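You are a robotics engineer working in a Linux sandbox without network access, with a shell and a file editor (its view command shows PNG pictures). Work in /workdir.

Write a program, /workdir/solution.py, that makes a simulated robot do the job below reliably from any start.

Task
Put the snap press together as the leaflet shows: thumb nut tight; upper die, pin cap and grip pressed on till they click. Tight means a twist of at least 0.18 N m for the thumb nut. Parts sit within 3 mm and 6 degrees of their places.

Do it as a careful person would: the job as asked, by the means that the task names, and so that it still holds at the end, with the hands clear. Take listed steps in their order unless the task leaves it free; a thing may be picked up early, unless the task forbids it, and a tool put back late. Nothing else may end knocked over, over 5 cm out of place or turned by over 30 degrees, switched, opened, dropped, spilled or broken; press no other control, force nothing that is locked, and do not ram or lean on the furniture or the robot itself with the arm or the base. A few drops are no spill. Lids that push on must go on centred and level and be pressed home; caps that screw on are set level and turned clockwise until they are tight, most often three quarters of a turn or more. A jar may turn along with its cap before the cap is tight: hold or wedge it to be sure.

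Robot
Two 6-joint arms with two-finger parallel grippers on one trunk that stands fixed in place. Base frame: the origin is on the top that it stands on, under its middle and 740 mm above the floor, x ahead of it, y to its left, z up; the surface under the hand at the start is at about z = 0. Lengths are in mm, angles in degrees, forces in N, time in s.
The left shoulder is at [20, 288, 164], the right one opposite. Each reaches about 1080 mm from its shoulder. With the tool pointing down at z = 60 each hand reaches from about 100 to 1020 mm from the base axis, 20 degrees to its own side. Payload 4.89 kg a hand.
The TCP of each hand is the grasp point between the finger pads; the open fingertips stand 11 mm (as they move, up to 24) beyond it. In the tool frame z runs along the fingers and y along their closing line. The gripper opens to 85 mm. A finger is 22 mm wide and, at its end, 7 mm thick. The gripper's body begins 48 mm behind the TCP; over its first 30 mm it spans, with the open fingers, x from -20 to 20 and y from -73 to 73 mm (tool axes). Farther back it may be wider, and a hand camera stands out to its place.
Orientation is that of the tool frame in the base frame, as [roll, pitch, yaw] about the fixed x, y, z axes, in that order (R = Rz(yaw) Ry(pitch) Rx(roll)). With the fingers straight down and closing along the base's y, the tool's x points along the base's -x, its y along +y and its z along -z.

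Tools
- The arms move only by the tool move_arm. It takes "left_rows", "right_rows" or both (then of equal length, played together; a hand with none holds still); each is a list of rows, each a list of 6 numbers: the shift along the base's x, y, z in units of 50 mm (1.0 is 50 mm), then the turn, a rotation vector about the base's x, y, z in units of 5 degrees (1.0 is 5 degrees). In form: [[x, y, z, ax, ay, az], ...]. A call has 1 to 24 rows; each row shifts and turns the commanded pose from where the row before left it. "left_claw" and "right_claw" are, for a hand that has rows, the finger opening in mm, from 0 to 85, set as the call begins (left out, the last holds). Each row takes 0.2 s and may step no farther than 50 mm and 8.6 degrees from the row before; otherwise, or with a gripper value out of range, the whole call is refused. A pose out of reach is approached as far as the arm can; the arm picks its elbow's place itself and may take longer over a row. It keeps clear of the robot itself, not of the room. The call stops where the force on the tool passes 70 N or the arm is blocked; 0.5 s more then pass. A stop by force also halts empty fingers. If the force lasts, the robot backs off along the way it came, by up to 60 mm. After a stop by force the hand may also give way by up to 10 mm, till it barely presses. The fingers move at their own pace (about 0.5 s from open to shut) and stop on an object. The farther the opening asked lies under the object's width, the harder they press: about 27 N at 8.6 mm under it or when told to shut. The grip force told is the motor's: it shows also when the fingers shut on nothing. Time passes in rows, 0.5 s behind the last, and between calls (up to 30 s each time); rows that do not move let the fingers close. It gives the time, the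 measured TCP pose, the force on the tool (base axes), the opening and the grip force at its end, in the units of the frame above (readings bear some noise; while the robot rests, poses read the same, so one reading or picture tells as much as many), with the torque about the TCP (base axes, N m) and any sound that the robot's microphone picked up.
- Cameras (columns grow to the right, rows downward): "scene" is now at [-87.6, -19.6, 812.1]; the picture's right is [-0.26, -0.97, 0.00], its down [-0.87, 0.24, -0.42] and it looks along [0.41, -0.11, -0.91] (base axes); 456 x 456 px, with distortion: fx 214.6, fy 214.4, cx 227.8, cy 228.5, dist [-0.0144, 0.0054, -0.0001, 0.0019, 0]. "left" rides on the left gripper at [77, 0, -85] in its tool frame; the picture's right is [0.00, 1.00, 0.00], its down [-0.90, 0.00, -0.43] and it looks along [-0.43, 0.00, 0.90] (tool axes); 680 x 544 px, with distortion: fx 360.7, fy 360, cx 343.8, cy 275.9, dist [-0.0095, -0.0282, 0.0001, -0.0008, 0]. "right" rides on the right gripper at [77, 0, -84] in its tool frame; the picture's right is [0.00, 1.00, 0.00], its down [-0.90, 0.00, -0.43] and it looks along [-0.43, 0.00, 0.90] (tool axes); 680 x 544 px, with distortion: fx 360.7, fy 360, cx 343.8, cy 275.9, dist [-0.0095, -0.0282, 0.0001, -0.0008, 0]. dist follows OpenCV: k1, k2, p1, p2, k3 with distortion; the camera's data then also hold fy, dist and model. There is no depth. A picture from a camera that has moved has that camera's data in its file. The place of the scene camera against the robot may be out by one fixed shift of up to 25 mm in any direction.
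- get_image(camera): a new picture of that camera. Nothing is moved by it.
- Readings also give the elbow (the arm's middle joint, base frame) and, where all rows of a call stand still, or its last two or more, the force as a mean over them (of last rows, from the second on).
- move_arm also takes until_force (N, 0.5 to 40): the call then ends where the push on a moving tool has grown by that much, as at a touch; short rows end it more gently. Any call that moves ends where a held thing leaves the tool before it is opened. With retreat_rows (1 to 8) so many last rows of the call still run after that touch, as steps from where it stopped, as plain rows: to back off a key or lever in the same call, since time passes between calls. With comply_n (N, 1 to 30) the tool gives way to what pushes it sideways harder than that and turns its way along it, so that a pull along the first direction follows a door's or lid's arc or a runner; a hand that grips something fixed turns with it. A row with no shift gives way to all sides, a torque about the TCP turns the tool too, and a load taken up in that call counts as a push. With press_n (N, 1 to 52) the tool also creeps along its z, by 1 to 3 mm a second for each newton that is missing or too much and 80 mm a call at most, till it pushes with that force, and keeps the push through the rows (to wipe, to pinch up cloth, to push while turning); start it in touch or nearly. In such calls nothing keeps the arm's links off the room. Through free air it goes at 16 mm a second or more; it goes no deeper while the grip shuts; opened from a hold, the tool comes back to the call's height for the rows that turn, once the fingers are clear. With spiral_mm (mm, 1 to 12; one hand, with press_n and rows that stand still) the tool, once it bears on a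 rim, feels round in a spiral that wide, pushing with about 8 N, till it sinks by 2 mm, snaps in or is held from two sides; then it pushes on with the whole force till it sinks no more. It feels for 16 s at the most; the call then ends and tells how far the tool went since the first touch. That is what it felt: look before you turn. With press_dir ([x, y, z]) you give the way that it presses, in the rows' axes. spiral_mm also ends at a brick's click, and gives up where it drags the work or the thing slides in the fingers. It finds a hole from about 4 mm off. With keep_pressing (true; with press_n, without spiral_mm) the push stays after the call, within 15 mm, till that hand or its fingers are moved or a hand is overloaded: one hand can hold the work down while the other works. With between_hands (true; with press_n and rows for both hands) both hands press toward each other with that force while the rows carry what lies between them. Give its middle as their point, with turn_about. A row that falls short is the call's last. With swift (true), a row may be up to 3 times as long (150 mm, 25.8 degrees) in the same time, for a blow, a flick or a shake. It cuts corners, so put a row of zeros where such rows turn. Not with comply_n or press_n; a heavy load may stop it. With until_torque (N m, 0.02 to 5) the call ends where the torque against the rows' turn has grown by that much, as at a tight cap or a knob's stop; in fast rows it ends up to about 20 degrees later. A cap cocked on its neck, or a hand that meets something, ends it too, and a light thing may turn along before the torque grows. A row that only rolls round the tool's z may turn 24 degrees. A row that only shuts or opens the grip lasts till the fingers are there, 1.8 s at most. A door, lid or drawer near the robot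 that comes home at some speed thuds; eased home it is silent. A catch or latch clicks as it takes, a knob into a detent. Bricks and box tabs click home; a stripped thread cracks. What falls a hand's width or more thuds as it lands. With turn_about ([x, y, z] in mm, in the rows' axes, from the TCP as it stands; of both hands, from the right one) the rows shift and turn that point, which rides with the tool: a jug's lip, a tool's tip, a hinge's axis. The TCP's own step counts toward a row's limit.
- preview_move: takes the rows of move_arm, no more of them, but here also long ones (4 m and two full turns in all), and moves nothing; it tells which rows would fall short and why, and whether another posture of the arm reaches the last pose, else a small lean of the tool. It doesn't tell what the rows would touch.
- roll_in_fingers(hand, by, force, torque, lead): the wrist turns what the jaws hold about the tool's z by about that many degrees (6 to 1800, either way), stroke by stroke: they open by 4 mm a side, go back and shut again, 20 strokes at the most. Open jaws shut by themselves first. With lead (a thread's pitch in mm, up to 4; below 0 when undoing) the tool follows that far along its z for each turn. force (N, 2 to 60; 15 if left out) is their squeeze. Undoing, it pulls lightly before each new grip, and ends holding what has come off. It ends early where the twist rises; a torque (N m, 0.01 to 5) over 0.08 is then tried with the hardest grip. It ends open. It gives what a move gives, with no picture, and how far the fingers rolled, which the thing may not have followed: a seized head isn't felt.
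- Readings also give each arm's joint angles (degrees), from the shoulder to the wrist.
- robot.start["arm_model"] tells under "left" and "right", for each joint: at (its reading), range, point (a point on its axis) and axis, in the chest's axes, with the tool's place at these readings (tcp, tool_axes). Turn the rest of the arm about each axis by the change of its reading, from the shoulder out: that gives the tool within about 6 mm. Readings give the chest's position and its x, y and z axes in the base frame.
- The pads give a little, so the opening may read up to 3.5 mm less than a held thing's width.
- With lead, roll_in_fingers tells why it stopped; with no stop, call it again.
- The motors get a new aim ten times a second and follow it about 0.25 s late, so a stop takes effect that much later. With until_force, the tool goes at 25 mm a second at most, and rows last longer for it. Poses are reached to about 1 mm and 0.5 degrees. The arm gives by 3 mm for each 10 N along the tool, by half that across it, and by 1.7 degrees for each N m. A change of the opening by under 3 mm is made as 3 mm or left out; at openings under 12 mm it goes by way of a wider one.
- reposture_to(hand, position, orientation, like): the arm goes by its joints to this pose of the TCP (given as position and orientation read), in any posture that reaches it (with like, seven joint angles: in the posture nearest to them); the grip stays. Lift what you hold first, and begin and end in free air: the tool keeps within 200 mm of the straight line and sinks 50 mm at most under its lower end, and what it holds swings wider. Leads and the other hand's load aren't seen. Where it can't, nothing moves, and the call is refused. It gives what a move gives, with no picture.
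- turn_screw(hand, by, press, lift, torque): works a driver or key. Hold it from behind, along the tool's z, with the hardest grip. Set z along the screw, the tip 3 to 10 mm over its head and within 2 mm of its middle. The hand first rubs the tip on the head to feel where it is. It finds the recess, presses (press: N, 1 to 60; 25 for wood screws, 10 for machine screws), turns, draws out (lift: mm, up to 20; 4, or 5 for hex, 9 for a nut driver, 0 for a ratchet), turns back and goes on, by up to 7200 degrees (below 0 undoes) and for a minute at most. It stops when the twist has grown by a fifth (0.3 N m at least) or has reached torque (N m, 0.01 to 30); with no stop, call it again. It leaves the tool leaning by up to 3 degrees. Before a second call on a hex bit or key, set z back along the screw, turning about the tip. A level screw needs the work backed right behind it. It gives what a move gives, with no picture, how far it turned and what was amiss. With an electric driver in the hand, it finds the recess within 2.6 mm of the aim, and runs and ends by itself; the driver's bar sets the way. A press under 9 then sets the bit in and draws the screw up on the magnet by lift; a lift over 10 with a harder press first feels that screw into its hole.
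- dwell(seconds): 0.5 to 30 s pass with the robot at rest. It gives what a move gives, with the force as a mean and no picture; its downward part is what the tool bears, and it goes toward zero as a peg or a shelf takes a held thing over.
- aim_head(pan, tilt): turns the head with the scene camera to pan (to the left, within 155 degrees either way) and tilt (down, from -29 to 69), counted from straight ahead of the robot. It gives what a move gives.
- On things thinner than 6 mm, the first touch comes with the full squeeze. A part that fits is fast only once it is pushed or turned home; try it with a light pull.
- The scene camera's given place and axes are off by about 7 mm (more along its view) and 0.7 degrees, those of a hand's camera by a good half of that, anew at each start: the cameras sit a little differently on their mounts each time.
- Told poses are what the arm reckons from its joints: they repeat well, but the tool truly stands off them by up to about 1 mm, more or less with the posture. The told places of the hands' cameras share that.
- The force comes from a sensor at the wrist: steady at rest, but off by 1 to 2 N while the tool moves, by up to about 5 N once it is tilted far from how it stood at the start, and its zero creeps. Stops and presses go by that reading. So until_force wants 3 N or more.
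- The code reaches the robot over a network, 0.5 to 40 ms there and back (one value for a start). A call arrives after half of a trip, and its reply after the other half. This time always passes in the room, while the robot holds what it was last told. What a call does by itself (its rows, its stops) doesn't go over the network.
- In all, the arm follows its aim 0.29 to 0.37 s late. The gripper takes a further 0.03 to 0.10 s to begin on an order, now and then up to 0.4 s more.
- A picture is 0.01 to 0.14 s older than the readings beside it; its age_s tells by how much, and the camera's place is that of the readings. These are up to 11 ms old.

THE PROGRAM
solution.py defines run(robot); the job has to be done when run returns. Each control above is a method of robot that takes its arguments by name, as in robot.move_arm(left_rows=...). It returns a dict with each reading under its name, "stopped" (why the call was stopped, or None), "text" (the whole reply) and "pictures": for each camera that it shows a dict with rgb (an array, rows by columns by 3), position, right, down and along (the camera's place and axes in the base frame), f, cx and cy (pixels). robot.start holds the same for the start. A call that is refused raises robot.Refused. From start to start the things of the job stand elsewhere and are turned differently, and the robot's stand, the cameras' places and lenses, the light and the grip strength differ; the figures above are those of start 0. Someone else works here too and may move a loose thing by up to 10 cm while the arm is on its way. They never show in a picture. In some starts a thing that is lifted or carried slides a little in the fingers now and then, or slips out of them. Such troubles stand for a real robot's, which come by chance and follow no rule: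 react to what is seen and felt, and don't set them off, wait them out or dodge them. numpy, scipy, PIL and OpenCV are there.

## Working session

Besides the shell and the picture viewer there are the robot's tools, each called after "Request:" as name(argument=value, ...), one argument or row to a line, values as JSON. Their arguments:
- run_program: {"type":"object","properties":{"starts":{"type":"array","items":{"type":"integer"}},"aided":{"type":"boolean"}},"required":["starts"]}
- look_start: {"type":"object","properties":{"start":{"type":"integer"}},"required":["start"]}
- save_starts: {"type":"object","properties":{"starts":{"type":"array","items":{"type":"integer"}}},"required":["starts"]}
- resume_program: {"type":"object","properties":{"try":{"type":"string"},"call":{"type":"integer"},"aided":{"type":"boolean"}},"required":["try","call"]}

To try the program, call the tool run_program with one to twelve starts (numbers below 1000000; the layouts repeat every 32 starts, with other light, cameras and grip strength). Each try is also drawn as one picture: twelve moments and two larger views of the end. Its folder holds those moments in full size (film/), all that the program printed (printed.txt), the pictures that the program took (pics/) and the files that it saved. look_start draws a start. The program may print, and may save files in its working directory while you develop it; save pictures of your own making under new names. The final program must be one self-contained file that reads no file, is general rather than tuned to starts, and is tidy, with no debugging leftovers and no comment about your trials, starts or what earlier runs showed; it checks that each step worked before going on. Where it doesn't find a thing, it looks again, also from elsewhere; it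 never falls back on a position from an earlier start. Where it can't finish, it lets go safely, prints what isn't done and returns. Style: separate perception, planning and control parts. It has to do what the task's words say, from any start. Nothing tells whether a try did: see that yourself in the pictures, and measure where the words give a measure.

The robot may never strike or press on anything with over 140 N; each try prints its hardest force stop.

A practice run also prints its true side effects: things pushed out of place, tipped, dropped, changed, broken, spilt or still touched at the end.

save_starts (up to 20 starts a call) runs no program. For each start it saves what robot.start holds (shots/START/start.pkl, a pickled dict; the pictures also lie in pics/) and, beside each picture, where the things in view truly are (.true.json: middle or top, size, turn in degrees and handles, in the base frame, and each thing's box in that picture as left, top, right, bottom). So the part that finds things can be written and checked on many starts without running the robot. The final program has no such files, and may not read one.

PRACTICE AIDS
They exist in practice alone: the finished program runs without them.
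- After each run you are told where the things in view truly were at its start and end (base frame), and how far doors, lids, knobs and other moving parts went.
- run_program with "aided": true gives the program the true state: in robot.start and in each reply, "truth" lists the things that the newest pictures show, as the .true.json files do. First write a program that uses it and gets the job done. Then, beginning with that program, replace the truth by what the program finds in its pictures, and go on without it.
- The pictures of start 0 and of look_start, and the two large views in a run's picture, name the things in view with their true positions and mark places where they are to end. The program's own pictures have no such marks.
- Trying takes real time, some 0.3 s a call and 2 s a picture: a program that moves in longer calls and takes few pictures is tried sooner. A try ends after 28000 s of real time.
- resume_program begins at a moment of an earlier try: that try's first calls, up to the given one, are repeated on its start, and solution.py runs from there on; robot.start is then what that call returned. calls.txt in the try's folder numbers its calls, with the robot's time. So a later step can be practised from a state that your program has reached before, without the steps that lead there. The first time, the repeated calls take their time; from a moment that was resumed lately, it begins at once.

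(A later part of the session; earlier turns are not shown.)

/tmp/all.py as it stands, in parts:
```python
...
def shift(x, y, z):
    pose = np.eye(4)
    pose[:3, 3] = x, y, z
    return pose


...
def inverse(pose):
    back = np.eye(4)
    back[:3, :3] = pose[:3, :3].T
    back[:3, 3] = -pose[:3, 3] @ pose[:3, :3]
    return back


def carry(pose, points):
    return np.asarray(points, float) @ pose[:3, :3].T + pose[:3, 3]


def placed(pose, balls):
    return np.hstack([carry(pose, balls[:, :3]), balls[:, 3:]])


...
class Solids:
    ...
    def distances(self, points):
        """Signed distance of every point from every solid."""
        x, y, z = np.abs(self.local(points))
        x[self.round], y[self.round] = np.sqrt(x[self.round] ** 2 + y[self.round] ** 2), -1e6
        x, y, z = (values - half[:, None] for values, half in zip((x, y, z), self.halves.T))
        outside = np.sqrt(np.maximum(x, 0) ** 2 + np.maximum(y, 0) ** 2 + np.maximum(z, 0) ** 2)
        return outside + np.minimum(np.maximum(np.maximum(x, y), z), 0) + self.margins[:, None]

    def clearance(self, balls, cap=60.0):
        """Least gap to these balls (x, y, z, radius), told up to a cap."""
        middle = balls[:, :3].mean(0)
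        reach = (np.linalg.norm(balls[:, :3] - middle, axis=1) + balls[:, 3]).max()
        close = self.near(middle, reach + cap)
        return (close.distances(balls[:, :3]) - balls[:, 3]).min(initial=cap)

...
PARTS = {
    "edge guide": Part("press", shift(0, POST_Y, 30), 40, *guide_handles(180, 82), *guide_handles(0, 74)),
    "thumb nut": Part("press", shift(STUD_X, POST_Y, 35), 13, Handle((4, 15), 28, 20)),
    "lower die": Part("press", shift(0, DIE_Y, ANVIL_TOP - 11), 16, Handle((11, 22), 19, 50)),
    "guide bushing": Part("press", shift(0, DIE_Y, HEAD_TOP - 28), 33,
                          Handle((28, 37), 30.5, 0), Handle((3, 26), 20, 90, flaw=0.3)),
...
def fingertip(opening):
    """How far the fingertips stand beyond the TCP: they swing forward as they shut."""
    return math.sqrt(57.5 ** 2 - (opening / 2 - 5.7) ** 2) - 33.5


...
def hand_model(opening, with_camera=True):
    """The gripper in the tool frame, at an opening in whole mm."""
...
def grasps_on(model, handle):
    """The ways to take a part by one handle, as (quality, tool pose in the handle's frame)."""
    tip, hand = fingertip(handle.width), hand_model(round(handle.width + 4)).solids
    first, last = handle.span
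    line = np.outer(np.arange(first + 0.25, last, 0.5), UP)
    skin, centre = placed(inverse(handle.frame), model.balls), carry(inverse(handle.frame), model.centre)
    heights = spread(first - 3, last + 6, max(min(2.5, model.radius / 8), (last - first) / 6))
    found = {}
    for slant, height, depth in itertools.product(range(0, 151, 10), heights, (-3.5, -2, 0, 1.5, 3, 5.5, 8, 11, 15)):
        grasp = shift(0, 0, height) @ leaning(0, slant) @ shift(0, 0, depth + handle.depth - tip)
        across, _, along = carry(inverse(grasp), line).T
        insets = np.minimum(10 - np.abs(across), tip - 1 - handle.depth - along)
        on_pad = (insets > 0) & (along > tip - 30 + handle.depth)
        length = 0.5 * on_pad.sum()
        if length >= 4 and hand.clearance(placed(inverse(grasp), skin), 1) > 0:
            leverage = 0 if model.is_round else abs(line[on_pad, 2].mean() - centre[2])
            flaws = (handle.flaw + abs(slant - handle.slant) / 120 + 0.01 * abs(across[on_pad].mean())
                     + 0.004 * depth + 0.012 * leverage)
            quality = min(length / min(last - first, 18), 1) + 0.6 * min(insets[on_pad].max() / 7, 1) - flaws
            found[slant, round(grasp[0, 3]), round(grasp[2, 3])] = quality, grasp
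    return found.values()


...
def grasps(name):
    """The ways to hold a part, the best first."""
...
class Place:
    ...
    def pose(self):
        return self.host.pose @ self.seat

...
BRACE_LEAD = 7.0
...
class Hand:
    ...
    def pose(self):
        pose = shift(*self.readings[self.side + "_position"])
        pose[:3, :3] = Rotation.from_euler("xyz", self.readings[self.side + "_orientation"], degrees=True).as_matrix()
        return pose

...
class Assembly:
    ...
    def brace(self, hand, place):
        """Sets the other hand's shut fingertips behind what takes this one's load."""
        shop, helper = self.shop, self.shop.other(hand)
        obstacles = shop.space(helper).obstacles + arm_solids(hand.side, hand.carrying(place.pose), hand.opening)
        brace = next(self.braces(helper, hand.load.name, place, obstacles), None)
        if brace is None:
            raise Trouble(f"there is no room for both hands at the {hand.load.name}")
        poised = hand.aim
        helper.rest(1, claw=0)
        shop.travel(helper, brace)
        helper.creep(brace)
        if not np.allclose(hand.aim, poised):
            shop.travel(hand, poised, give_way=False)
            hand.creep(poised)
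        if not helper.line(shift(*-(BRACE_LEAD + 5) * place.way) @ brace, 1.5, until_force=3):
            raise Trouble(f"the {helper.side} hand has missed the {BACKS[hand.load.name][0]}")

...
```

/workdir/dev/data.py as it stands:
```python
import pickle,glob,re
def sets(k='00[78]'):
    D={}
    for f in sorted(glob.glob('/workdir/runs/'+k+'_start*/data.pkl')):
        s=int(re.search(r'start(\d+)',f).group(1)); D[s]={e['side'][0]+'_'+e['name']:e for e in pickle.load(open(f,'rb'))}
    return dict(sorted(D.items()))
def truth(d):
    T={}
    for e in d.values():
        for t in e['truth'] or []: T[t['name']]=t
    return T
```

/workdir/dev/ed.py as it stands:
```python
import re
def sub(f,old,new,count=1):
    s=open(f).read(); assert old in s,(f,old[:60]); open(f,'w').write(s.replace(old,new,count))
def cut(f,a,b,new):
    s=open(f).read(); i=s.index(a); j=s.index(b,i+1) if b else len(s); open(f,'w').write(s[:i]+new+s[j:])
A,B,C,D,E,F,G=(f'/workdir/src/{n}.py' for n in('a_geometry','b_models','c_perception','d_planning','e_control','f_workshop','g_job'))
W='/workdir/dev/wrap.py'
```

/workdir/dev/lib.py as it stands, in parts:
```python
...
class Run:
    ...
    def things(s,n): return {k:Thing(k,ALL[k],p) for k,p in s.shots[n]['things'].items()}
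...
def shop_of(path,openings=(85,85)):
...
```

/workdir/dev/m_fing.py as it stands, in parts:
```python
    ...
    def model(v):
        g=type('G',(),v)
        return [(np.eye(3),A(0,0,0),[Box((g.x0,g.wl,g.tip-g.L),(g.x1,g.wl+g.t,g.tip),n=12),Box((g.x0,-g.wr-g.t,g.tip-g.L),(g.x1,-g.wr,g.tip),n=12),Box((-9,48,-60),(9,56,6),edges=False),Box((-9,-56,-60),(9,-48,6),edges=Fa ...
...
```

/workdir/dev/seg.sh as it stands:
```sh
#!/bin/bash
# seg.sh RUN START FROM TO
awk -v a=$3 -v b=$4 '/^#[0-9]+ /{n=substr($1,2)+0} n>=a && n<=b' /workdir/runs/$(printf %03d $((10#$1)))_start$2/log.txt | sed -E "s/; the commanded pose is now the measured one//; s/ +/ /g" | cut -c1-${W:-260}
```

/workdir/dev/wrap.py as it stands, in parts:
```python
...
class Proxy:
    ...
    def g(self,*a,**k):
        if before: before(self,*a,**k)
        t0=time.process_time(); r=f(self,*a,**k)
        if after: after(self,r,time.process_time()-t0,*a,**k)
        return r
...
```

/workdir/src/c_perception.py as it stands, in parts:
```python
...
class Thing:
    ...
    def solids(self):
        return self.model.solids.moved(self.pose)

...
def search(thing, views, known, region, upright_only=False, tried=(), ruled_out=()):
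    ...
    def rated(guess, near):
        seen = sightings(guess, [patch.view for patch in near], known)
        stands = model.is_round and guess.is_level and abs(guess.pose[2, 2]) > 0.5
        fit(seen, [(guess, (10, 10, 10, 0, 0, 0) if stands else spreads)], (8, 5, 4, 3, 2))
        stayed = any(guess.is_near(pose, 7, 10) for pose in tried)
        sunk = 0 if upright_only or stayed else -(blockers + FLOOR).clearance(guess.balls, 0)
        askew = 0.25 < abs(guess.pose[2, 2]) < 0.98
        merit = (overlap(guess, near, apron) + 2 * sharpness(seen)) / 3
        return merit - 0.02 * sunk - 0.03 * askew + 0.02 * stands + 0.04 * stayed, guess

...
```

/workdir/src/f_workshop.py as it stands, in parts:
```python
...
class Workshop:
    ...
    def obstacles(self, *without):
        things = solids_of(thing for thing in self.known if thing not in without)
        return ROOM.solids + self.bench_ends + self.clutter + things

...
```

```bash
cd /workdir; for s in 103 109; do W=300 dev/seg.sh 44 $s 50 110 | grep -v "search 0...* \(leaflet\|small\|lever\|pin\|ret\|thumb\|guide b\)"; echo; done; W=300 dev/seg.sh 44 107 54 190| grep -v "search 0...* \(leaflet\|small\|lever\|pin\|ret\|thumb\|guide b\)"
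```

```text
#54 t52 calib 0.55 press c[330.23 41.49 106.65] ax[-0. 0. 1.] err[ 0.23 11.49 8.65] tilt 0 [-0.64 -3.16 -6.18 0.1 -0.18 -0.14] [ 1.01 -3.97 -6.85 0.09 -0.01 0.02]
#54 t52 search 0.76 edge guide c[ 341.23 -249.04 19.23] ax[-0.03 0. 1. ] err[ 1.23 0.96 -9.77] tilt 0 11s
#54 t52 == state survey
#62 t89 search 0.74 edge guide c[ 340.59 -249.09 19.87] ax[-0. 0. 1.] err[ 0.59 0.91 -9.13] tilt 0 6s
#62 t89 plan right w4 to seat tip r7.0 h20.4 pick h90 t30 camdn 6s
#68 t110 follow 0.69 d[-0.36 -0.33 -0.05] edge guide c[ 340.23 -249.43 19.82] ax[-0.01 0. 1. ] err[ 0.23 0.57 -9.18] tilt 0
#69 t113 [move_arm] {'until_force': 8.0} r:p[ 354. -276.6 49.5] F[-0.1 -0.8 1.3] T[0.13 0.06 0. ] o14.7 g0.2 stop=stopped in row 9 (right hand): ASKED 
#69 t113 TROUBLE edge guide : the right hand touched something on its way @ ['step', 'mount', 'fetch', 'pick', 'creep'] l:[499.1 466.6 399.6] h-90 t0 camup o85.2 F[-0.2 -0.2 -0.4] r:[ 354. -276.6 49.5] h90 t30 camdn o14.7 F[-0.1 -0.8 1.3]
#69 t113 == state trouble
#76 t122 press [0.59] [330.2 30.07 0.01 0.04 -0. 0.1 ] [330.0, 30.0, 98.0]
#85 t129 search 0.80 edge guide c[ 340.89 -249.15 20.51] ax[-0.03 0. 1. ] err[ 0.89 0.85 -8.49] tilt 0 6s
#85 t129 plan right w4 to seat tip r7.0 h20.4 pick h87 t30 camdn 1s
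#91 t142 follow 0.72 d[-0.35 -0.17 -0.39] edge guide c[ 340.54 -249.32 20.13] ax[-0.03 0. 1. ] err[ 0.54 0.68 -8.87] tilt 0
#97 t150 follow 0.65 d[-0.17 -0.1 0.09] edge guide c[ 340.37 -249.42 20.22] ax[-0.02 0. 1. ] err[ 0.37 0.58 -7.78] tilt 0
#103 t158 picked edge guide opening 3.9 cpu 1s
#103 t158 == state picked edge guide

#54 t56 calib 0.60 press c[ 330.52 -110. 106.65] ax[-0. 0. 1.] err[ 0.52 10. 8.65] tilt 0 [-3.36 5.97 -7.14 0.25 0.34 -0.28] [-4.54 1.37 -0.18 0.16 0.26 -0.14]
#54 t56 search 0.79 edge guide c[ 345.93 -410.12 19.98] ax[-0.05 -0.02 1. ] err[ 1.93 -2.12 -9.02] tilt 0 12s
#54 t56 == state survey
#62 t94 search 0.73 edge guide c[ 344.45 -408.88 19.98] ax[-0.03 0.01 1. ] err[ 0.45 -0.88 -9.02] tilt 0 8s
#62 t94 plan right w4 to seat tip r7.0 h20.4 pick h82 t30 camdn 6s
#68 t116 follow 0.74 d[ 0.08 0.1 -0.03] edge guide c[ 344.53 -408.78 19.94] ax[-0.02 -0. 1. ] err[ 0.53 -0.78 -9.06] tilt 0
#69 t119 [move_arm] {'until_force': 8.0} r:p[ 354.7 -437.5 49.5] F[-0.9 1.3 0.9] T[-0.11 -0.04 -0.04] o15.5 g0.1 stop=stopped in row 9 (right hand): ASKED 
#69 t119 TROUBLE edge guide : the right hand touched something on its way @ ['step', 'mount', 'fetch', 'pick', 'creep'] l:[499.6 311.5 399.5] h-180 t0 camup o85.1 F[-0.1 0.2 -0.3] r:[ 354.7 -437.5 49.5] h83 t30 camdn o15.5 F[-0.9 1.3 0.9]
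#69 t119 == state trouble
#76 t128 press [0.65] [ 330.52 -120.55 0.17 0.02 -0.02 0.13] [330.0, -120.0, 98.0]
#85 t136 search 0.86 edge guide c[ 344.7 -410.09 20.17] ax[-0.04 -0. 1. ] err[ 0.7 -2.09 -8.83] tilt 0 5s
#85 t136 plan right w4 to seat tip r7.0 h20.4 pick h81 t30 camdn 1s
#90 t148 follow 0.73 d[-0.15 1.26 0.01] edge guide c[ 344.55 -408.84 20.18] ax[-0.03 0. 1. ] err[ 0.55 -0.84 -8.82] tilt 0
#96 t156 follow 0.64 d[-0.11 0.52 0.06] edge guide c[ 344.44 -408.32 20.24] ax[-0.01 -0. 1. ] err[ 0.44 -0.32 -7.76] tilt 0
#102 t165 picked edge guide opening 4.0 cpu 1s
#102 t165 == state picked edge guide

#54 t51 calib 0.58 press c[330.08 -58.17 106.65] ax[-0. -0. 1.] err[ 0.08 11.83 8.65] tilt 0 [ 1.35 7.85 -4.15 0.09 -0.53 0.23] [-0.36 -0.71 -0.21 -0.05 -0.13 -0.32]
#54 t51 search 0.55 edge guide c[ 375.96 -363.55 18.38] ax[ 0.67 -0.02 0.74] err[-3.04 2.45 -6.62] tilt 31 14s
#54 t51 == state survey
#62 t88 search 0.70 edge guide c[ 374.91 -365.34 16.95] ax[ 0.49 -0.01 0.87] err[-4.09 0.66 -8.05] tilt 31 8s
#62 t88 plan right w28.1 to small board[298.99 181.39 16.92] tip r7.6 h75.8 pick h-15 t1 camup 52s
#67 t122 follow 0.65 d[-0.54 0.44 1.18] edge guide c[ 374.37 -364.9 18.13] ax[ 0.51 -0.01 0.86] err[-4.63 1.1 -6.87] tilt 31
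#72 t129 follow 0.67 d[-0.13 0.14 -0.08] edge guide c[ 374.24 -364.76 18.05] ax[ 0.51 -0.01 0.86] err[-4.76 1.24 -6.95] tilt 31
#76 t136 TROUBLE edge guide : the edge guide didn't come with the fingers @ ['step', 'mount', 'fetch', 'pick'] l:[499.4 364.6 399.8] h-90 t0 camdn o85.2 F[ 0.1 -0.3 -0.6] r:[ 372.3 -435.3 94.3] h163 t1 camdn o36.0 F[ 0.4 0.2 -0.6]
#76 t136 == state trouble
#82 t143 press [0.62] [330.42 -69.64 0.06 0.03 -0.01 0.06] [330.0, -70.0, 98.0]
#91 t150 search 0.74 edge guide c[ 373.59 -362.36 24.89] ax[ 1. -0.03 -0.04] err[-8.41 2.64 1.89] tilt 90 7s
#91 t150 plan right w4.85 to small board[298.21 181.39 21.66] tip r8.0 h6.4 pick h99 t11 camdn 70s
#97 t188 follow 0.74 d[-0.21 0.11 -1.7 ] edge guide c[ 373.38 -362.24 23.19] ax[ 1. -0.02 -0.03] err[-8.62 2.76 0.19] tilt 90
#103 t196 follow 0.63 d[ 0.06 0.08 -0.36] edge guide c[ 373.44 -362.16 22.83] ax[ 1. -0.02 -0.02] err[-8.56 2.84 -0.17] tilt 90
#109 t204 picked edge guide opening 4.8 cpu 1s
#109 t204 == state picked edge guide
#116 t228 [move_arm] {'until_force': 4} r:p[286. 182.6 42.3] F[-0.1 -2. -2.3] T[ 0.36 -0.28 0.18] o4.8 g37.7 stop=stopped in row 11 (right hand): ASKED 
#116 t228 slide left -1.34 F[-0.1 -2. -2.3] off [ 0.28 -0.78 -1.34 -0.63 -0.06 -0.31]
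#126 t240 search 0.75 edge guide c[288.7 172.95 9.07] ax[ 0. -0. 1.] err[ 0.7 -0.05 -9.93] tilt 0 7s
#126 t240 plan left w4 to seat tip r7.0 h20.4 pick h92 t30 camup 1s
#137 t268 follow 0.76 d[-0.07 -0.27 -0.7 ] edge guide c[288.63 172.68 8.37] ax[-0. -0. 1.] err[ 0.63 -0.32 -10.63] tilt 0
#138 t271 [move_arm] {'until_force': 8.0} l:p[302.6 145.8 39.5] F[2.9 0. 0. ] T[0.14 0.4 0.25] o14.5 g0.2 stop=stopped in row 9 (left hand): ASKED 
#138 t271 TROUBLE edge guide : the left hand touched something on its way @ ['step', 'mount', 'fetch', 'pick', 'creep'] l:[302.6 145.8 39.5] h91 t30 camup o14.5 F[2.9 0. 0. ] r:[ 499.8 -498.8 399.8] h90 t0 camup o12.8 F[ 0.2 0.4 -0.6]
#138 t271 == state trouble
#146 t281 press [0.58] [330.36 -69.9 -0.17 0.04 -0.01 -0. ] [330.0, -70.0, 98.0]
#154 t291 search 0.69 edge guide c[287.75 172.13 10.97] ax[ 0.02 -0.01 1. ] err[-0.25 -0.87 -8.03] tilt 0 5s
#154 t291 plan right w4 to seat tip r2.7 h22.9 pick h-92 t29 camdn 20s
#162 t332 follow 0.57 d[ 3.39 1.53 -1.34] edge guide c[291.14 173.66 9.63] ax[-0.03 -0. 1. ] err[ 3.14 0.66 -9.37] tilt 0
#166 t337 follow 0.56 d[ 0.26 -0.05 0.24] edge guide c[291.39 173.62 9.87] ax[-0.03 -0. 1. ] err[ 3.39 0.62 -9.13] tilt 0
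#169 t341 picked edge guide opening 4.0 cpu 2s
#169 t341 == state picked edge guide
#184 t374 press [0.55, 0.64, 0.64] [330.79 -69.89 -0.05 0.02 -0.02 0.09] [330.0, -70.0, 98.0]
#184 t374 gauge 0.63 h179 t30 camdn views 3 d[-1.02 -0.24 -0.27] r[ 0.22 -0.24 0.02] slack [0. 0. 0.] [ 0.43 -0.16 -0.05] [-0.54 -0.13 1.66] edge guide c[324.75 -64.97 72.79] ax[ 0. -0.01 1. ] err[ 0.75 0.03 -8.21] tilt 0 | host [0. 0. 0.]
#188 t383 [move_arm] {'until_force': 6} r:p[367. -78.2 64.7] F[0.2 3.3 3.2] T[-0.43 -0.13 0.31] o4.0 g36.3 stop=stopped in row 17 (right hand): ASKED 
#188 t383 slide left -0.11 F[0.2 3.3 3.2] off [ 0.35 -0.38 -0.11 -0.1 0.13 0.08]
```

```bash
cd /workdir; W=300 dev/seg.sh 44 124 50 150 | grep -v "search 0...* \(leaflet\|small\|pin\|ret\|thumb\|guide b\)"; echo; W=330 dev/seg.sh 44 102 750 800; cat /tmp/o82_old.txt
```

```text
#54 t50 calib 0.56 press c[329.6 -8.55 106.65] ax[ 0. -0. 1.] err[-0.4 11.45 8.65] tilt 0 [ 3.49 1.9 -5.93 0.02 0.14 -0.07] [-0.15 3.05 -2.41 0.25 -0.06 0.05]
#54 t50 search 0.61 lever board c[ 338.08 -294.2 14.85] ax[-0. -0. 1.] err[-1.92 0.8 -0.15] tilt 0 9s
#54 t50 search 0.75 edge guide c[ 338.53 -298.61 24.1 ] ax[ 0.1 0.03 -0.99] err[-1.47 1.39 -4.9 ] tilt 0 11s
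#54 t50 search 0.60 lever grip c[ 250.46 -445.56 11.3 ] ax[-0.79 0.61 0.02] err[-1.54 -0.56 -0.7 ] tilt 89 11s
#54 t50 == state survey
#62 t86 search 0.80 edge guide c[ 339.67 -298.73 20.93] ax[ 0. -0. -1.] err[-0.33 1.27 -8.07] tilt 0 7s
#62 t86 plan none 81s
#62 t86 plan none 105s
#62 t86 plan none 89s
#62 t86 TROUBLE edge guide : there is no way to take the edge guide @ ['step', 'mount', 'fetch', 'next_move', 'next_move', 'next_move'] l:[499.9 410.4 399.3] h-27 t0 camdn o85.1 F[-0.1 0.4 -0.7] r:[ 367.3 -192.6 72.7] h-105 t55 camup o85.1 F[ 1.4 -1.6 3.3]
#62 t86 == state trouble
#69 t124 press [0.59] [329.45 -20.06 0.42 0.03 -0.01 0. ] [330.0, -20.0, 98.0]
#78 t132 search 0.81 edge guide c[ 339.77 -298.57 20.55] ax[-0.07 -0. -1. ] err[-0.23 1.43 -8.45] tilt 0 6s
#78 t132 plan none 89s
#78 t132 plan none 69s
#78 t132 plan none 49s
#78 t132 TROUBLE edge guide : there is no way to take the edge guide @ ['step', 'mount', 'fetch', 'next_move', 'next_move', 'next_move'] l:[311. 59.6 299.1] h-75 t20 camdn o85.1 F[-0.2 0.2 -1.1] r:[ 339.6 -328.4 137.3] h90 t25 camdn o85.1 F[-1.7 0.7 -1.3]
#78 t132 == state trouble
#84 t166 press [0.63] [329.35 -19.99 0.51 0.04 -0. -0.02] [330.0, -20.0, 98.0]
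#92 t172 search 0.81 edge guide c[ 339.92 -298.57 20.41] ax[-0.03 0. 1. ] err[-0.08 1.43 -8.59] tilt 0 4s
#92 t172 plan right w4 to seat tip r7.0 h20.4 pick h87 t30 camdn 0s
#98 t182 follow 0.73 d[-0.12 -0.13 0.02] edge guide c[ 339.8 -298.7 20.43] ax[-0.03 -0. 1. ] err[-0.2 1.3 -8.57] tilt 0
#103 t188 follow 0.61 d[-0.09 -0.06 -0.02] edge guide c[ 339.72 -298.76 20.41] ax[-0.03 -0. 1. ] err[-0.28 1.24 -7.59] tilt 0
#106 t192 picked edge guide opening 3.8 cpu 0s
#106 t192 == state picked edge guide
#121 t217 press [0.51, 0.64, 0.66] [329.21 -19.63 0.16 0. 0.04 -0.41] [330.0, -20.0, 98.0]
#121 t217 gauge 0.67 h0 t30 camdn views 3 d[4.21 0.43 1.3 ] r[-0.51 2.97 0.32] slack [0. 0. 0.] [-0.22 0.02 -0.24] [ 0.21 -1.46 -0.35] edge guide c[320.8 -14.89 69.45] ax[ 0.05 -0.02 1. ] err[-1.2 0.11 -7.55] tilt 3 | host [0. 0. 0.]
#123 t224 [move_arm] {'until_force': 6} r:p[297.5 -27.6 63.4] F[-0.5 0.3 1.1] T[ 0.1 -0.41 0.08] o3.8 g22.7 stop=stopped in row 17 (right hand): ASKED 
#123 t224 slide left 0.10 F[-0.5 0.3 1.1] off [-0.2 0.18 0.1 0.1 -0.27 0.18]
#129 t230 inspect [0.71, 0.61] off [-0.41 0.46 -0.24] edge guide c[323.54 -14.1 32.47] ax[-0. -0.02 1. ] err[-1.46 -0.1 -8.53] tilt 0
#129 t230 DONE edge guide
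#129 t230 == state edge guide done
#138 t243 plan left w28 to seat tip r3.1 h6.6 pick h-173 t17 camup 7s
#143 t255 follow 0.60 d[ 0.15 0.18 -0.18] thumb nut c[254.79 318.63 10.48] ax[0.19 0.53 0.83] err[-0.21 -0.37 0.48] tilt 33
#149 t262 follow 0.55 d[ 0.03 -0.01 -0.01] thumb nut c[254.82 318.62 10.47] ax[0.19 0.53 0.83] err[-0.18 -0.38 0.47] tilt 33

#763 t1228 press [0.0, 0.68, 0.6] [329.61 -19.85 0.07 0. 0. 0.52] [329.0, -21.0, 98.0]
#763 t1228 slid search 2s [ 0.68 -0.53 -0.78 0.02 0.01 -0.02]
#763 t1228 gauge 0.60 h-144 t24 camdn views 3 d[ 0.74 -0.62 -0.87] r[0. 0.03 0.04] slack [0. 0. 0.] [ 0.6 -0.97 -0.63] [ 1.28 -0.45 0.21] lever grip c[ 329.61 -183.7 222.31] ax[ 0.01 -0.91 0.42] err[-0.39 2.3 0.31] tilt 65 | host [ -0.13 30.36 180.3 ]
#771 t1241 TROUBLE lever grip : the left hand has missed the press @ ['step', 'mount', 'press_home', 'brace'] l:[332.3 47.9 183. ] h-106 t84 camup o0.0 F[-2.7 -4.2 3.7] r:[ 335.5 -178.8 234.3] h-144 t24 camdn o23.0 F[ 0.1 -0.9 -0.6]
#771 t1241 == state trouble
#780 t1252 press [0.6] [329.48 -19.39 -0.06 -0.01 0. 0.47] [329.0, -21.0, 98.0]
#796 t1280 press [0.0, 0.69, 0.6] [329.57 -19.78 -0.01 0. -0. 0.53] [329.0, -21.0, 98.0]
#796 t1280 slid search 2s [-0.44 -0.28 -0.24 -0.03 0.27 0.11]
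#796 t1280 gauge 0.59 h-146 t24 camdn views 3 d[-0.5 -0.32 -0.09] r[-0.04 -0.04 0.16] slack [0. 0. 0.] [ 0.51 -0.42 -0.8 ] [ 1.23 -0.83 -0.26] lever grip c[ 329.14 -184.16 221.88] ax[ 0. -0.91 0.42] err[-0.86 1.84 -0.12] tilt 65 | host [ -0.38 28.79 180.63]
040_start67 edge guide 25 A 0 0.48/0.46 16s B None 0.00/0.40 8s
040_start64 edge guide 38 A 0 0.61/0.44 15s B 0 0.60/0.36 11s
040_start67 lever grip 87 A 0 0.67/0.34 12s B 0 0.66/0.34 12s
040_start64 lever grip 87 A 0 0.67/0.26 14s B 0 0.66/0.37 14s
040_start67 thumb nut 0 A 0 0.72/0.31 12s B 0 0.72/0.33 5s
040_start64 thumb nut 0 A 0 0.76/0.30 10s B 0 0.60/0.46 4s
040_start67 return spring 0 A 0 0.64/0.36 5s B 0 0.62/0.46 4s
040_start64 return spring 90 A 0 0.51/0.27 4s B 0 0.55/0.45 3s
040_start70 edge guide 0 A 0 0.71/0.45 9s B 0 0.66/0.00 5s
040_start68 edge guide 9 A 0 0.64/0.44 13s B 0 0.63/0.36 9s
040_start70 lever grip 98 A 0 0.61/0.32 7s B 0 0.61/0.38 5s
040_start68 lever grip 96 A 0 0.64/0.35 8s B 0 0.64/0.44 5s
040_start70 thumb nut 45 A 0 0.57/0.29 6s B 0 0.57/0.38 4s
040_start68 thumb nut 0 A 0 0.69/0.30 5s B 0 0.72/0.27 4s
040_start70 return spring 90 A 0 0.58/0.33 4s B 0 0.61/0.53 4s
```

```bash
cd /workdir; grep -h VERDICT runs/044_*/log.txt runs/040_*/log.txt | cut -c1-260; cat shots/0/pics/*scene*.true.json | head -c 1500
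```

```text
#826 t1325 VERDICT press [329.0, -21.0, 98.0] -89.0 {'guide': 0.1, 'b nut': 1.3, 'r die': 1.1, 'shing': 0.6, 'pring': 1.1, 'ram': 1.1, 'lever': 0.6, 't pin': 0.7, 'n cap': 1.0, ' grip': 1.0}
#856 t1330 VERDICT press [328.0, 30.0, 98.0] -90.0 {'guide': 1.0, 'b nut': 0.3, 'r die': 0.0, 'shing': 0.4, 'pring': 0.0, 'ram': 0.0, 'lever': 1.5, 't pin': 1.8, 'n cap': 1.5, ' grip': 3.2}
#899 t1510 VERDICT press [328.0, -71.0, 98.0] -90.0 {'guide': 1.0, 'b nut': 0.3, 'r die': 2.2, 'shing': 1.5, 'pring': 1.4, 'ram': 2.2, 'lever': 1.8, 't pin': 0.5, 'n cap': 0.5, ' grip': 2.0}
#791 t1281 VERDICT press [329.0, 30.0, 98.0] -90.0 {'guide': 0.0, 'b nut': 0.3, 'r die': 1.0, 'shing': 0.4, 'pring': 1.0, 'ram': 1.0, 'lever': 1.5, 't pin': 0.5, 'n cap': 1.1, ' grip': 1.0}
#834 t1350 VERDICT press [329.0, -121.0, 98.0] -90.0 {'guide': 0.0, 'b nut': 0.3, 'r die': 1.0, 'shing': 1.1, 'pring': 0.0, 'ram': 1.0, 'lever': 1.8, 't pin': 0.5, 'n cap': 0.5, ' grip': 1.0}
#839 t1418 VERDICT press [329.0, 30.0, 98.0] -90.0 {'guide': 0.0, 'b nut': 0.3, 'r die': 1.0, 'shing': 0.4, 'pring': 0.0, 'ram': 1.0, 'lever': 2.5, 't pin': 1.5, 'n cap': 1.8, ' grip': 3.2}
#1160 t1549 VERDICT press [330.0, -120.0, 98.0] -90.0 {'guide': 1.7, 'b nut': 333.9, 'r die': 248.2, 'shing': 417.6, 'pring': 420.9, 'ram': 339.2, 'lever': 264.6, 't pin': 287.6, 'n cap': 355.6, ' grip': 331.2}
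#891 t1491 VERDICT press [329.0, 30.0, 98.0] -90.0 {'guide': 1.0, 'b nut': 0.3, 'r die': 1.4, 'shing': 1.5, 'pring': 1.0, 'ram': 1.4, 'lever': 1.5, 't pin': 0.5, 'n cap': 0.5, ' grip': 0.0}
#892 t1420 VERDICT press [329.0, -21.0, 98.0] -90.0 {'guide': 1.0, 'b nut': 0.3, 'r die': 1.0, 'shing': 0.4, 'pring': 1.0, 'ram': 1.0, 'lever': 1.5, 't pin': 1.5, 'n cap': 0.5, ' grip': 3.0}
#817 t1329 VERDICT press [329.0, 30.0, 98.0] -90.0 {'guide': 1.0, 'b nut': 0.3, 'r die': 1.0, 'shing': 1.1, 'pring': 1.4, 'ram': 1.0, 'lever': 1.8, 't pin': 0.5, 'n cap': 1.1, ' grip': 1.0}
#1250 t1951 VERDICT press [330.0, 30.0, 98.0] -90.0 {'guide': 285.9, 'b nut': 239.9, 'r die': 250.3, 'shing': 393.9, 'pring': 238.5, 'ram': 338.2, 'lever': 292.3, 't pin': 291.0, 'n cap': 355.3, ' grip': 338.1}
#532 t1146 VERDICT press [329.0, -121.0, 98.0] -89.0 {'guide': 1.3, 'b nut': 0.4, 'r die': 243.3, 'shing': 31.0, 'pring': 242.0, 'ram': 339.2, 'lever': 282.3, 't pin': 288.3, 'n cap': 380.4, ' grip': 327.0}
#499 t1062 VERDICT press [329.0, 30.0, 98.0] -90.0 {'guide': 1.4, 'b nut': 0.3, 'r die': 250.1, 'shing': 393.6, 'pring': 238.6, 'ram': 338.4, 'lever': 292.6, 't pin': 290.8, 'n cap': 355.1, ' grip': 338.3}
#679 t1286 VERDICT press [329.0, 30.0, 98.0] -90.0 {'guide': 0.0, 'b nut': 0.3, 'r die': 1.0, 'shing': 0.4, 'pring': 0.0, 'ram': 1.0, 'lever': 1.5, 't pin': 0.5, 'n cap': 0.5, ' grip': 1.0}
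#594 t1139 VERDICT press [330.0, -20.0, 98.0] -90.0 {'guide': 0.0, 'b nut': 5.7, 'r die': 250.3, 'shing': 405.1, 'pring': 281.2, 'ram': 338.2, 'lever': 281.0, 't pin': 285.3, 'n cap': 436.0, ' grip': 340.6}
#522 t1221 VERDICT press [330.0, -70.0, 98.0] -90.0 {'guide': 306.7, 'b nut': 238.4, 'r die': 250.3, 'shing': 404.5, 'pring': 235.9, 'ram': 338.2, 'lever': 287.7, 't pin': 291.0, 'n cap': 390.5, ' grip': 211.7}
#806 t1565 VERDICT press [329.0, 30.0, 98.0] -90.0 {'guide': 1.0, 'b nut': 1.0, 'r die': 1.0, 'shing': 1.1, 'pring': 1.0, 'ram': 1.4, 'lever': 2.1, 't pin': 0.5, 'n cap': 0.5, ' grip': 5.1}
#791 t1456 VERDICT press [329.0, 29.0, 98.0] -90.0 {'guide': 1.0, 'b nut': 0.3, 'r die': 1.0, 'shing': 1.1, 'pring': 0.0, 'ram': 1.0, 'lever': 2.5, 't pin': 1.1, 'n cap': 1.1, ' grip': 4.0}
#745 t1348 VERDICT press [328.0, -121.0, 98.0] -90.0 {'guide': 1.0, 'b nut': 1.0, 'r die': 0.0, 'shing': 0.4, 'pring': 1.0, 'ram': 1.0, 'lever': 2.1, 't pin': 0.5, 'n cap': 0.5, ' grip': 4.1}
#700 t1404 VERDICT press [329.0, 30.0, 98.0] -90.0 {'guide': 0.0, 'b nut': 0.3, 'r die': 1.4, 'shing': 1.1, 'pring': 1.0, 'ram': 1.4, 'lever': 331.2, 't pin': 288.3, 'n cap': 361.7, ' grip': 288.3}
#104 t198 VERDICT press [330.0, -20.0, 98.0] -90.0 {'guide': 140.0, 'b nut': 335.6, 'r die': 250.1, 'shing': 283.1, 'pring': 252.4, 'ram': 346.6, 'lever': 281.0, 't pin': 285.3, 'n cap': 392.6, ' grip': 371.2}
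#753 t1387 VERDICT press [329.0, 30.0, 98.0] -90.0 {'guide': 0.0, 'b nut': 0.3, 'r die': 1.0, 'shing': 1.1, 'pring': 1.0, 'ram': 1.0, 'lever': 1.1, 't pin': 0.5, 'n cap': 0.5, ' grip': 2.0}
#694 t1287 VERDICT press [329.0, 30.0, 98.0] -90.0 {'guide': 0.0, 'b nut': 0.3, 'r die': 1.4, 'shing': 0.4, 'pring': 0.0, 'ram': 1.0, 'lever': 1.5, 't pin': 0.5, 'n cap': 0.5, ' grip': 0.0}
{"time_s": 0.0, "things": [{"name": "lower die", "centre": [405.0, 77.0, 31.0], "size": [19.0, 19.0, 23.0], "yaw": 91.0, "tilt": 0, "foot_top_z": [19.0, 42.0], "box": [166, 207, 172, 212]}, {"name": "edge guide", "centre": [302.0, -357.0, 26.0], "size": [30.0, 164.0, 21.0], "yaw": 177.0, "tilt": 38, "foot_top_z": [8.0, 43.0], "box": [257, 201, 293, 215]}, {"name": "guide bushing", "centre": [331.0, 201.0, 27.0], "size": [31.0, 29.0, 37.0], "yaw": -11.0, "tilt": 0, "foot_top_z": [8.0, 45.0], "box": [136, 228, 145, 237]}, {"name": "return spring", "centre": [429.0, 17.0, 10.0], "size": [21.0, 20.0, 26.0], "yaw": 0.0, "tilt": 90, "foot_top_z": [-4.0, 25.0], "box": [180, 202, 188, 208]}, {"name": "ram", "centre": [404.0, 167.0, 53.0], "size": [25.0, 25.0, 90.0], "yaw": 91.0, "tilt": 180, "foot_top_z": [8.0, 98.0], "box": [139, 205, 149, 217]}, {"name": "press lever", "centre": [410.0, -383.0, 40.0], "size": [69.0, 14.0, 172.0], "yaw": -90.0, "tilt": 65, "foot_top_z": [-28.0, 107.0], "box": [256, 177, 295, 192]}, {"name": "pivot pin", "centre": [255.0, -328.0, 34.0], "size": [19.0, 19.0, 52.0], "yaw": 90.0, "tilt": 180, "foot_top_z": [8.0, 61.0], "box": [274, 214, 280, 220]}, {"name": "thumb nut", "centre": [216.0, 120.0, 8.0], "size": [28.0, 27.0, 15.0], "yaw": 79.0, "tilt": 0, "foot_top_z": [0.0, 15.0], "box": [163, 253, 171, 261]}, {"name": "press leaflet", "centre": [571.0, -357.0, 133.0], "size": [420.0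, 193.0, 265.0], "yaw": -91.0, "tilt": 0, "foot_top_z": [0.0, 265.0], "box
```

```bash
cd /workdir; export OMP_NUM_THREADS=1; cat > /tmp/e3.py <<'E'
exec(open('/workdir/dev/ed.py').read())
sub(C,'''        askew = 0.25 < abs(guess.pose[2, 2]) < 0.98
''','''        askew = 0.25 < abs(guess.pose[2, 2]) < 0.98
        overturned = not model.is_round and guess.pose[2, 2] < -0.5
''')
sub(C,'''return merit - 0.02 * sunk - 0.03 * askew + 0.02''','''return merit - 0.02 * sunk - 0.03 * askew - 0.08 * overturned + 0.02''')
sub(D,'''        if length >= 4 and hand.clearance(placed(inverse(grasp), skin), 1) > 0:
''','''        if length >= 4 and all(hand.clearance(placed(shift(0, 0, -overshoot) @ inverse(grasp), skin), 1) > 0
                               for overshoot in (0, 2)):
''')
sub(G,'''(BRACE_LEAD + 5)''','''(BRACE_LEAD + 9)''')
E
cat > /tmp/t83.py <<'E'
exec(open('/workdir/dev/lib.py').read())
for n in PARTS:
    t=time.time(); G=grasps(n); g=G[0]; tip=carry(inverse(g.handle.frame)@g.poses[0],(0,0,fingertip(g.handle.width)))
    print(n,len(G),[sum(x.handle is h for x in G) for h in PARTS[n].handles],round(g.quality,2),f'r{np.hypot(*tip[:2]):.1f} h{tip[2]:.1f} {time.time()-t:.1f}s')
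E
python3 /tmp/t83.py; python3 /tmp/e3.py; python3 /tmp/t83.py
```

```text
edge guide 32536 [2856, 3772, 3848, 3544, 2480, 2860, 3688, 3880, 2132, 3476] 1.56 r7.5 h2.3 5.1s
thumb nut 2204 [2204] 1.58 r0.5 h3.2 0.4s
lower die 2200 [2200] 1.56 r4.2 h11.7 0.4s
guide bushing 2370 [1622, 748] 1.59 r0.0 h26.5 0.8s
return spring 2150 [2150] 1.6 r0.0 h7.0 0.4s
ram 2604 [1416, 1188] 1.6 r0.0 h77.0 0.7s
upper die 2124 [2124] 1.56 r6.1 h11.3 0.4s
press lever 6492 [3472, 3020] 1.51 r8.0 h42.6 1.1s
pivot pin 1864 [1864] 1.58 r3.5 h41.9 0.5s
pin cap 2368 [2368] 1.58 r3.5 h2.9 0.7s
lever grip 2008 [2008] 1.57 r6.9 h36.0 0.4s
edge guide 31448 [2512, 3716, 3804, 3500, 2420, 2496, 3628, 3856, 2072, 3444] 1.56 r7.5 h2.3 6.8s
thumb nut 2204 [2204] 1.58 r0.5 h3.2 0.7s
lower die 2200 [2200] 1.56 r4.2 h11.7 0.8s
guide bushing 2340 [1622, 718] 1.59 r0.0 h26.5 1.3s
return spring 2150 [2150] 1.6 r0.0 h7.0 0.9s
ram 2574 [1416, 1158] 1.6 r0.0 h77.0 1.2s
upper die 2124 [2124] 1.56 r6.1 h11.3 0.8s
press lever 6440 [3448, 2992] 1.51 r8.0 h42.6 1.7s
pivot pin 1864 [1864] 1.58 r3.5 h41.9 0.6s
pin cap 2368 [2368] 1.58 r3.5 h2.9 0.7s
lever grip 2008 [2008] 1.57 r6.9 h36.0 0.5s
```

```bash
cd /workdir; export OMP_NUM_THREADS=1; cat /tmp/t70.py; sed -n 175,262p src/a_geometry.py; python3 /tmp/t70.py "044_start103/state69:edge guide" 
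```

```text
exec(open('/tmp/t35.py').read().split("if __name__")[0])
for a in sys.argv[1:]:
    f,n=a.split(':'); job,shop=shop_of(f'/workdir/runs/{f}.pkl'); print(f,end=' '); plan(job,shop,n); print('   daring',job.daring) if job.daring else 0
        close = self.near(middle, reach + cap)
        return (close.distances(balls[:, :3]) - balls[:, 3]).min(initial=cap)

    def hide(self, points, eye):
        """Which points lie behind a solid as seen from the eye."""
        start = self.local(points)
        ray = self.local(np.array([eye])) - start
        ray[np.abs(ray) < 1e-9] = 1e-9
        halves = self.halves.T[..., None] - 0.15
        first, second = (-halves - start) / ray, (halves - start) / ray
        enter, leave = np.minimum(first, second), np.maximum(first, second)
        flat, slope = start[:2, self.round], ray[:2, self.round]
        a, b = (slope ** 2).sum(0), (slope * flat).sum(0)
        root = np.sqrt(np.maximum(b * b - a * ((flat ** 2).sum(0) - halves[0, self.round] ** 2), 0))
        enter[0, self.round], leave[0, self.round] = (-b - root) / a, (-b + root) / a
        enter, leave = enter.max(0), leave.min(0)
        return ((leave > np.maximum(enter, 0)) & (enter < 1)).any(0)


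class Shape:
    """A piece of a model: its solid, its edges and balls that cover its skin."""

    solid = Solids()
    edges = np.zeros((0, 6))
    balls = np.zeros((0, 4))

    def contour(self, eye):
        """Points and tangents of the edges that depend on the viewpoint."""
        return np.zeros((0, 6))


def line_edges(a, b, step):
    a, b = np.asarray(a, float), np.asarray(b, float)
    count = max(2, round(np.linalg.norm(b - a) / step))
    shares = (np.arange(count)[:, None] + 0.5) / count
    return np.hstack([a + (b - a) * shares, np.tile(unit(b - a), (count, 1))])


def circle_edges(centre, axis, radius, step):
    across, along = pointing(axis)[:3, :2].T
    angles = np.linspace(0, 2 * np.pi, max(10, round(2 * np.pi * radius / step)), endpoint=False)[:, None]
    return np.hstack([np.asarray(centre) + radius * (across * np.cos(angles) + along * np.sin(angles)),
                      along * np.cos(angles) - across * np.sin(angles)])


class Line(Shape):
    def __init__(self, a, b, step=3):
        self.edges = line_edges(a, b, step)


class Ring(Shape):
    def __init__(self, centre, radius, axis=UP, step=2.5):
        self.edges = circle_edges(centre, axis, radius, step)


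class Box(Shape):
    """A box; step is the spacing of its edge samples (None: no edges to be seen).

    joined names the faces, such as '-z', along which it merges with a neighbour.
    """

    def __init__(self, xs, ys, zs, step=None, joined=(), frame=SAME, grid=8):
        self.spans = np.sort(np.array([xs, ys, zs], float))
        self.frame, self.grid = frame, grid
        self.solid = Solids.one(frame @ shift(*self.spans.mean(1)), np.ptp(self.spans, axis=1) / 2, False)
        lines = []
        for along, sides in itertools.product(range(3), itertools.product((0, 1), repeat=2)):
            across = [axis for axis in range(3) if axis != along]
            if step and not any("-+"[side] + "xyz"[axis] in joined for axis, side in zip(across, sides)):
                ends = np.empty((2, 3))
                ends[:, along] = self.spans[along]
                ends[:, across] = self.spans[across, sides]
                lines.append(line_edges(*carry(frame, ends), step))
        self.edges = np.vstack([Shape.edges] + lines)

    def balls(self):
        points = np.array(list(itertools.product(*(spread(*span, self.grid) for span in self.spans))))
        on_skin = (np.isclose(points, self.spans[:, 0]) | np.isclose(points, self.spans[:, 1])).any(1)
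        return np.pad(carry(self.frame, points[on_skin]), ((0, 0), (0, 1)))

    @property
    def corners(self):
        return carry(self.frame, list(itertools.product(*self.spans)))


class Rod(Shape):
    """A cylinder, or a cone if two radii are given; rims tells which ends show an edge."""
044_start103/state69 edge guide [ 340.23 -249.43   19.82] ax[-0.01  0.    1.  ]: right w4 to seat tip r7.0 h20.4 pick h90 t30 camdn set h0 t30 camdn 6s
```

```bash
cd /workdir; export OMP_NUM_THREADS=1; cat > /tmp/t84.py <<'E'
exec(open('/workdir/dev/lib.py').read())
job,shop=shop_of('/workdir/runs/044_start103/state69.pkl'); t=shop.things['edge guide']; P=job.stance
print(P[:3,3], shop.hands['right'].pose[:3,3])
for o in (4,8,15):
    b=placed(P,hand_model(o).balls); d=t.solids.distances(b[:,:3])-b[:,3]; print(o,d.min(1), b[d.min(0).argmin()], shop.obstacles(t).clearance(b))
print(t.pose)
E
python3 /tmp/t84.py
```

```text
[ 353.7  -276.33   48.3 ] [ 354.  -276.6   49.5]
4 [-0.21 -0.27] [ 351.8  -273.96   22.1     0.  ] 11.835307836734156
8 [ 1.79 -0.35] [ 349.8  -273.93   22.01    0.  ] 11.83746597802934
15 [ 5.29 -0.34] [ 346.3  -273.94   22.      0.  ] 11.816503456245954
[[  -0.     -1.     -0.01  340.22]
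 [   1.     -0.      0.   -244.33]
 [  -0.     -0.01    1.     17.39]
 [   0.      0.      0.      1.  ]]
```

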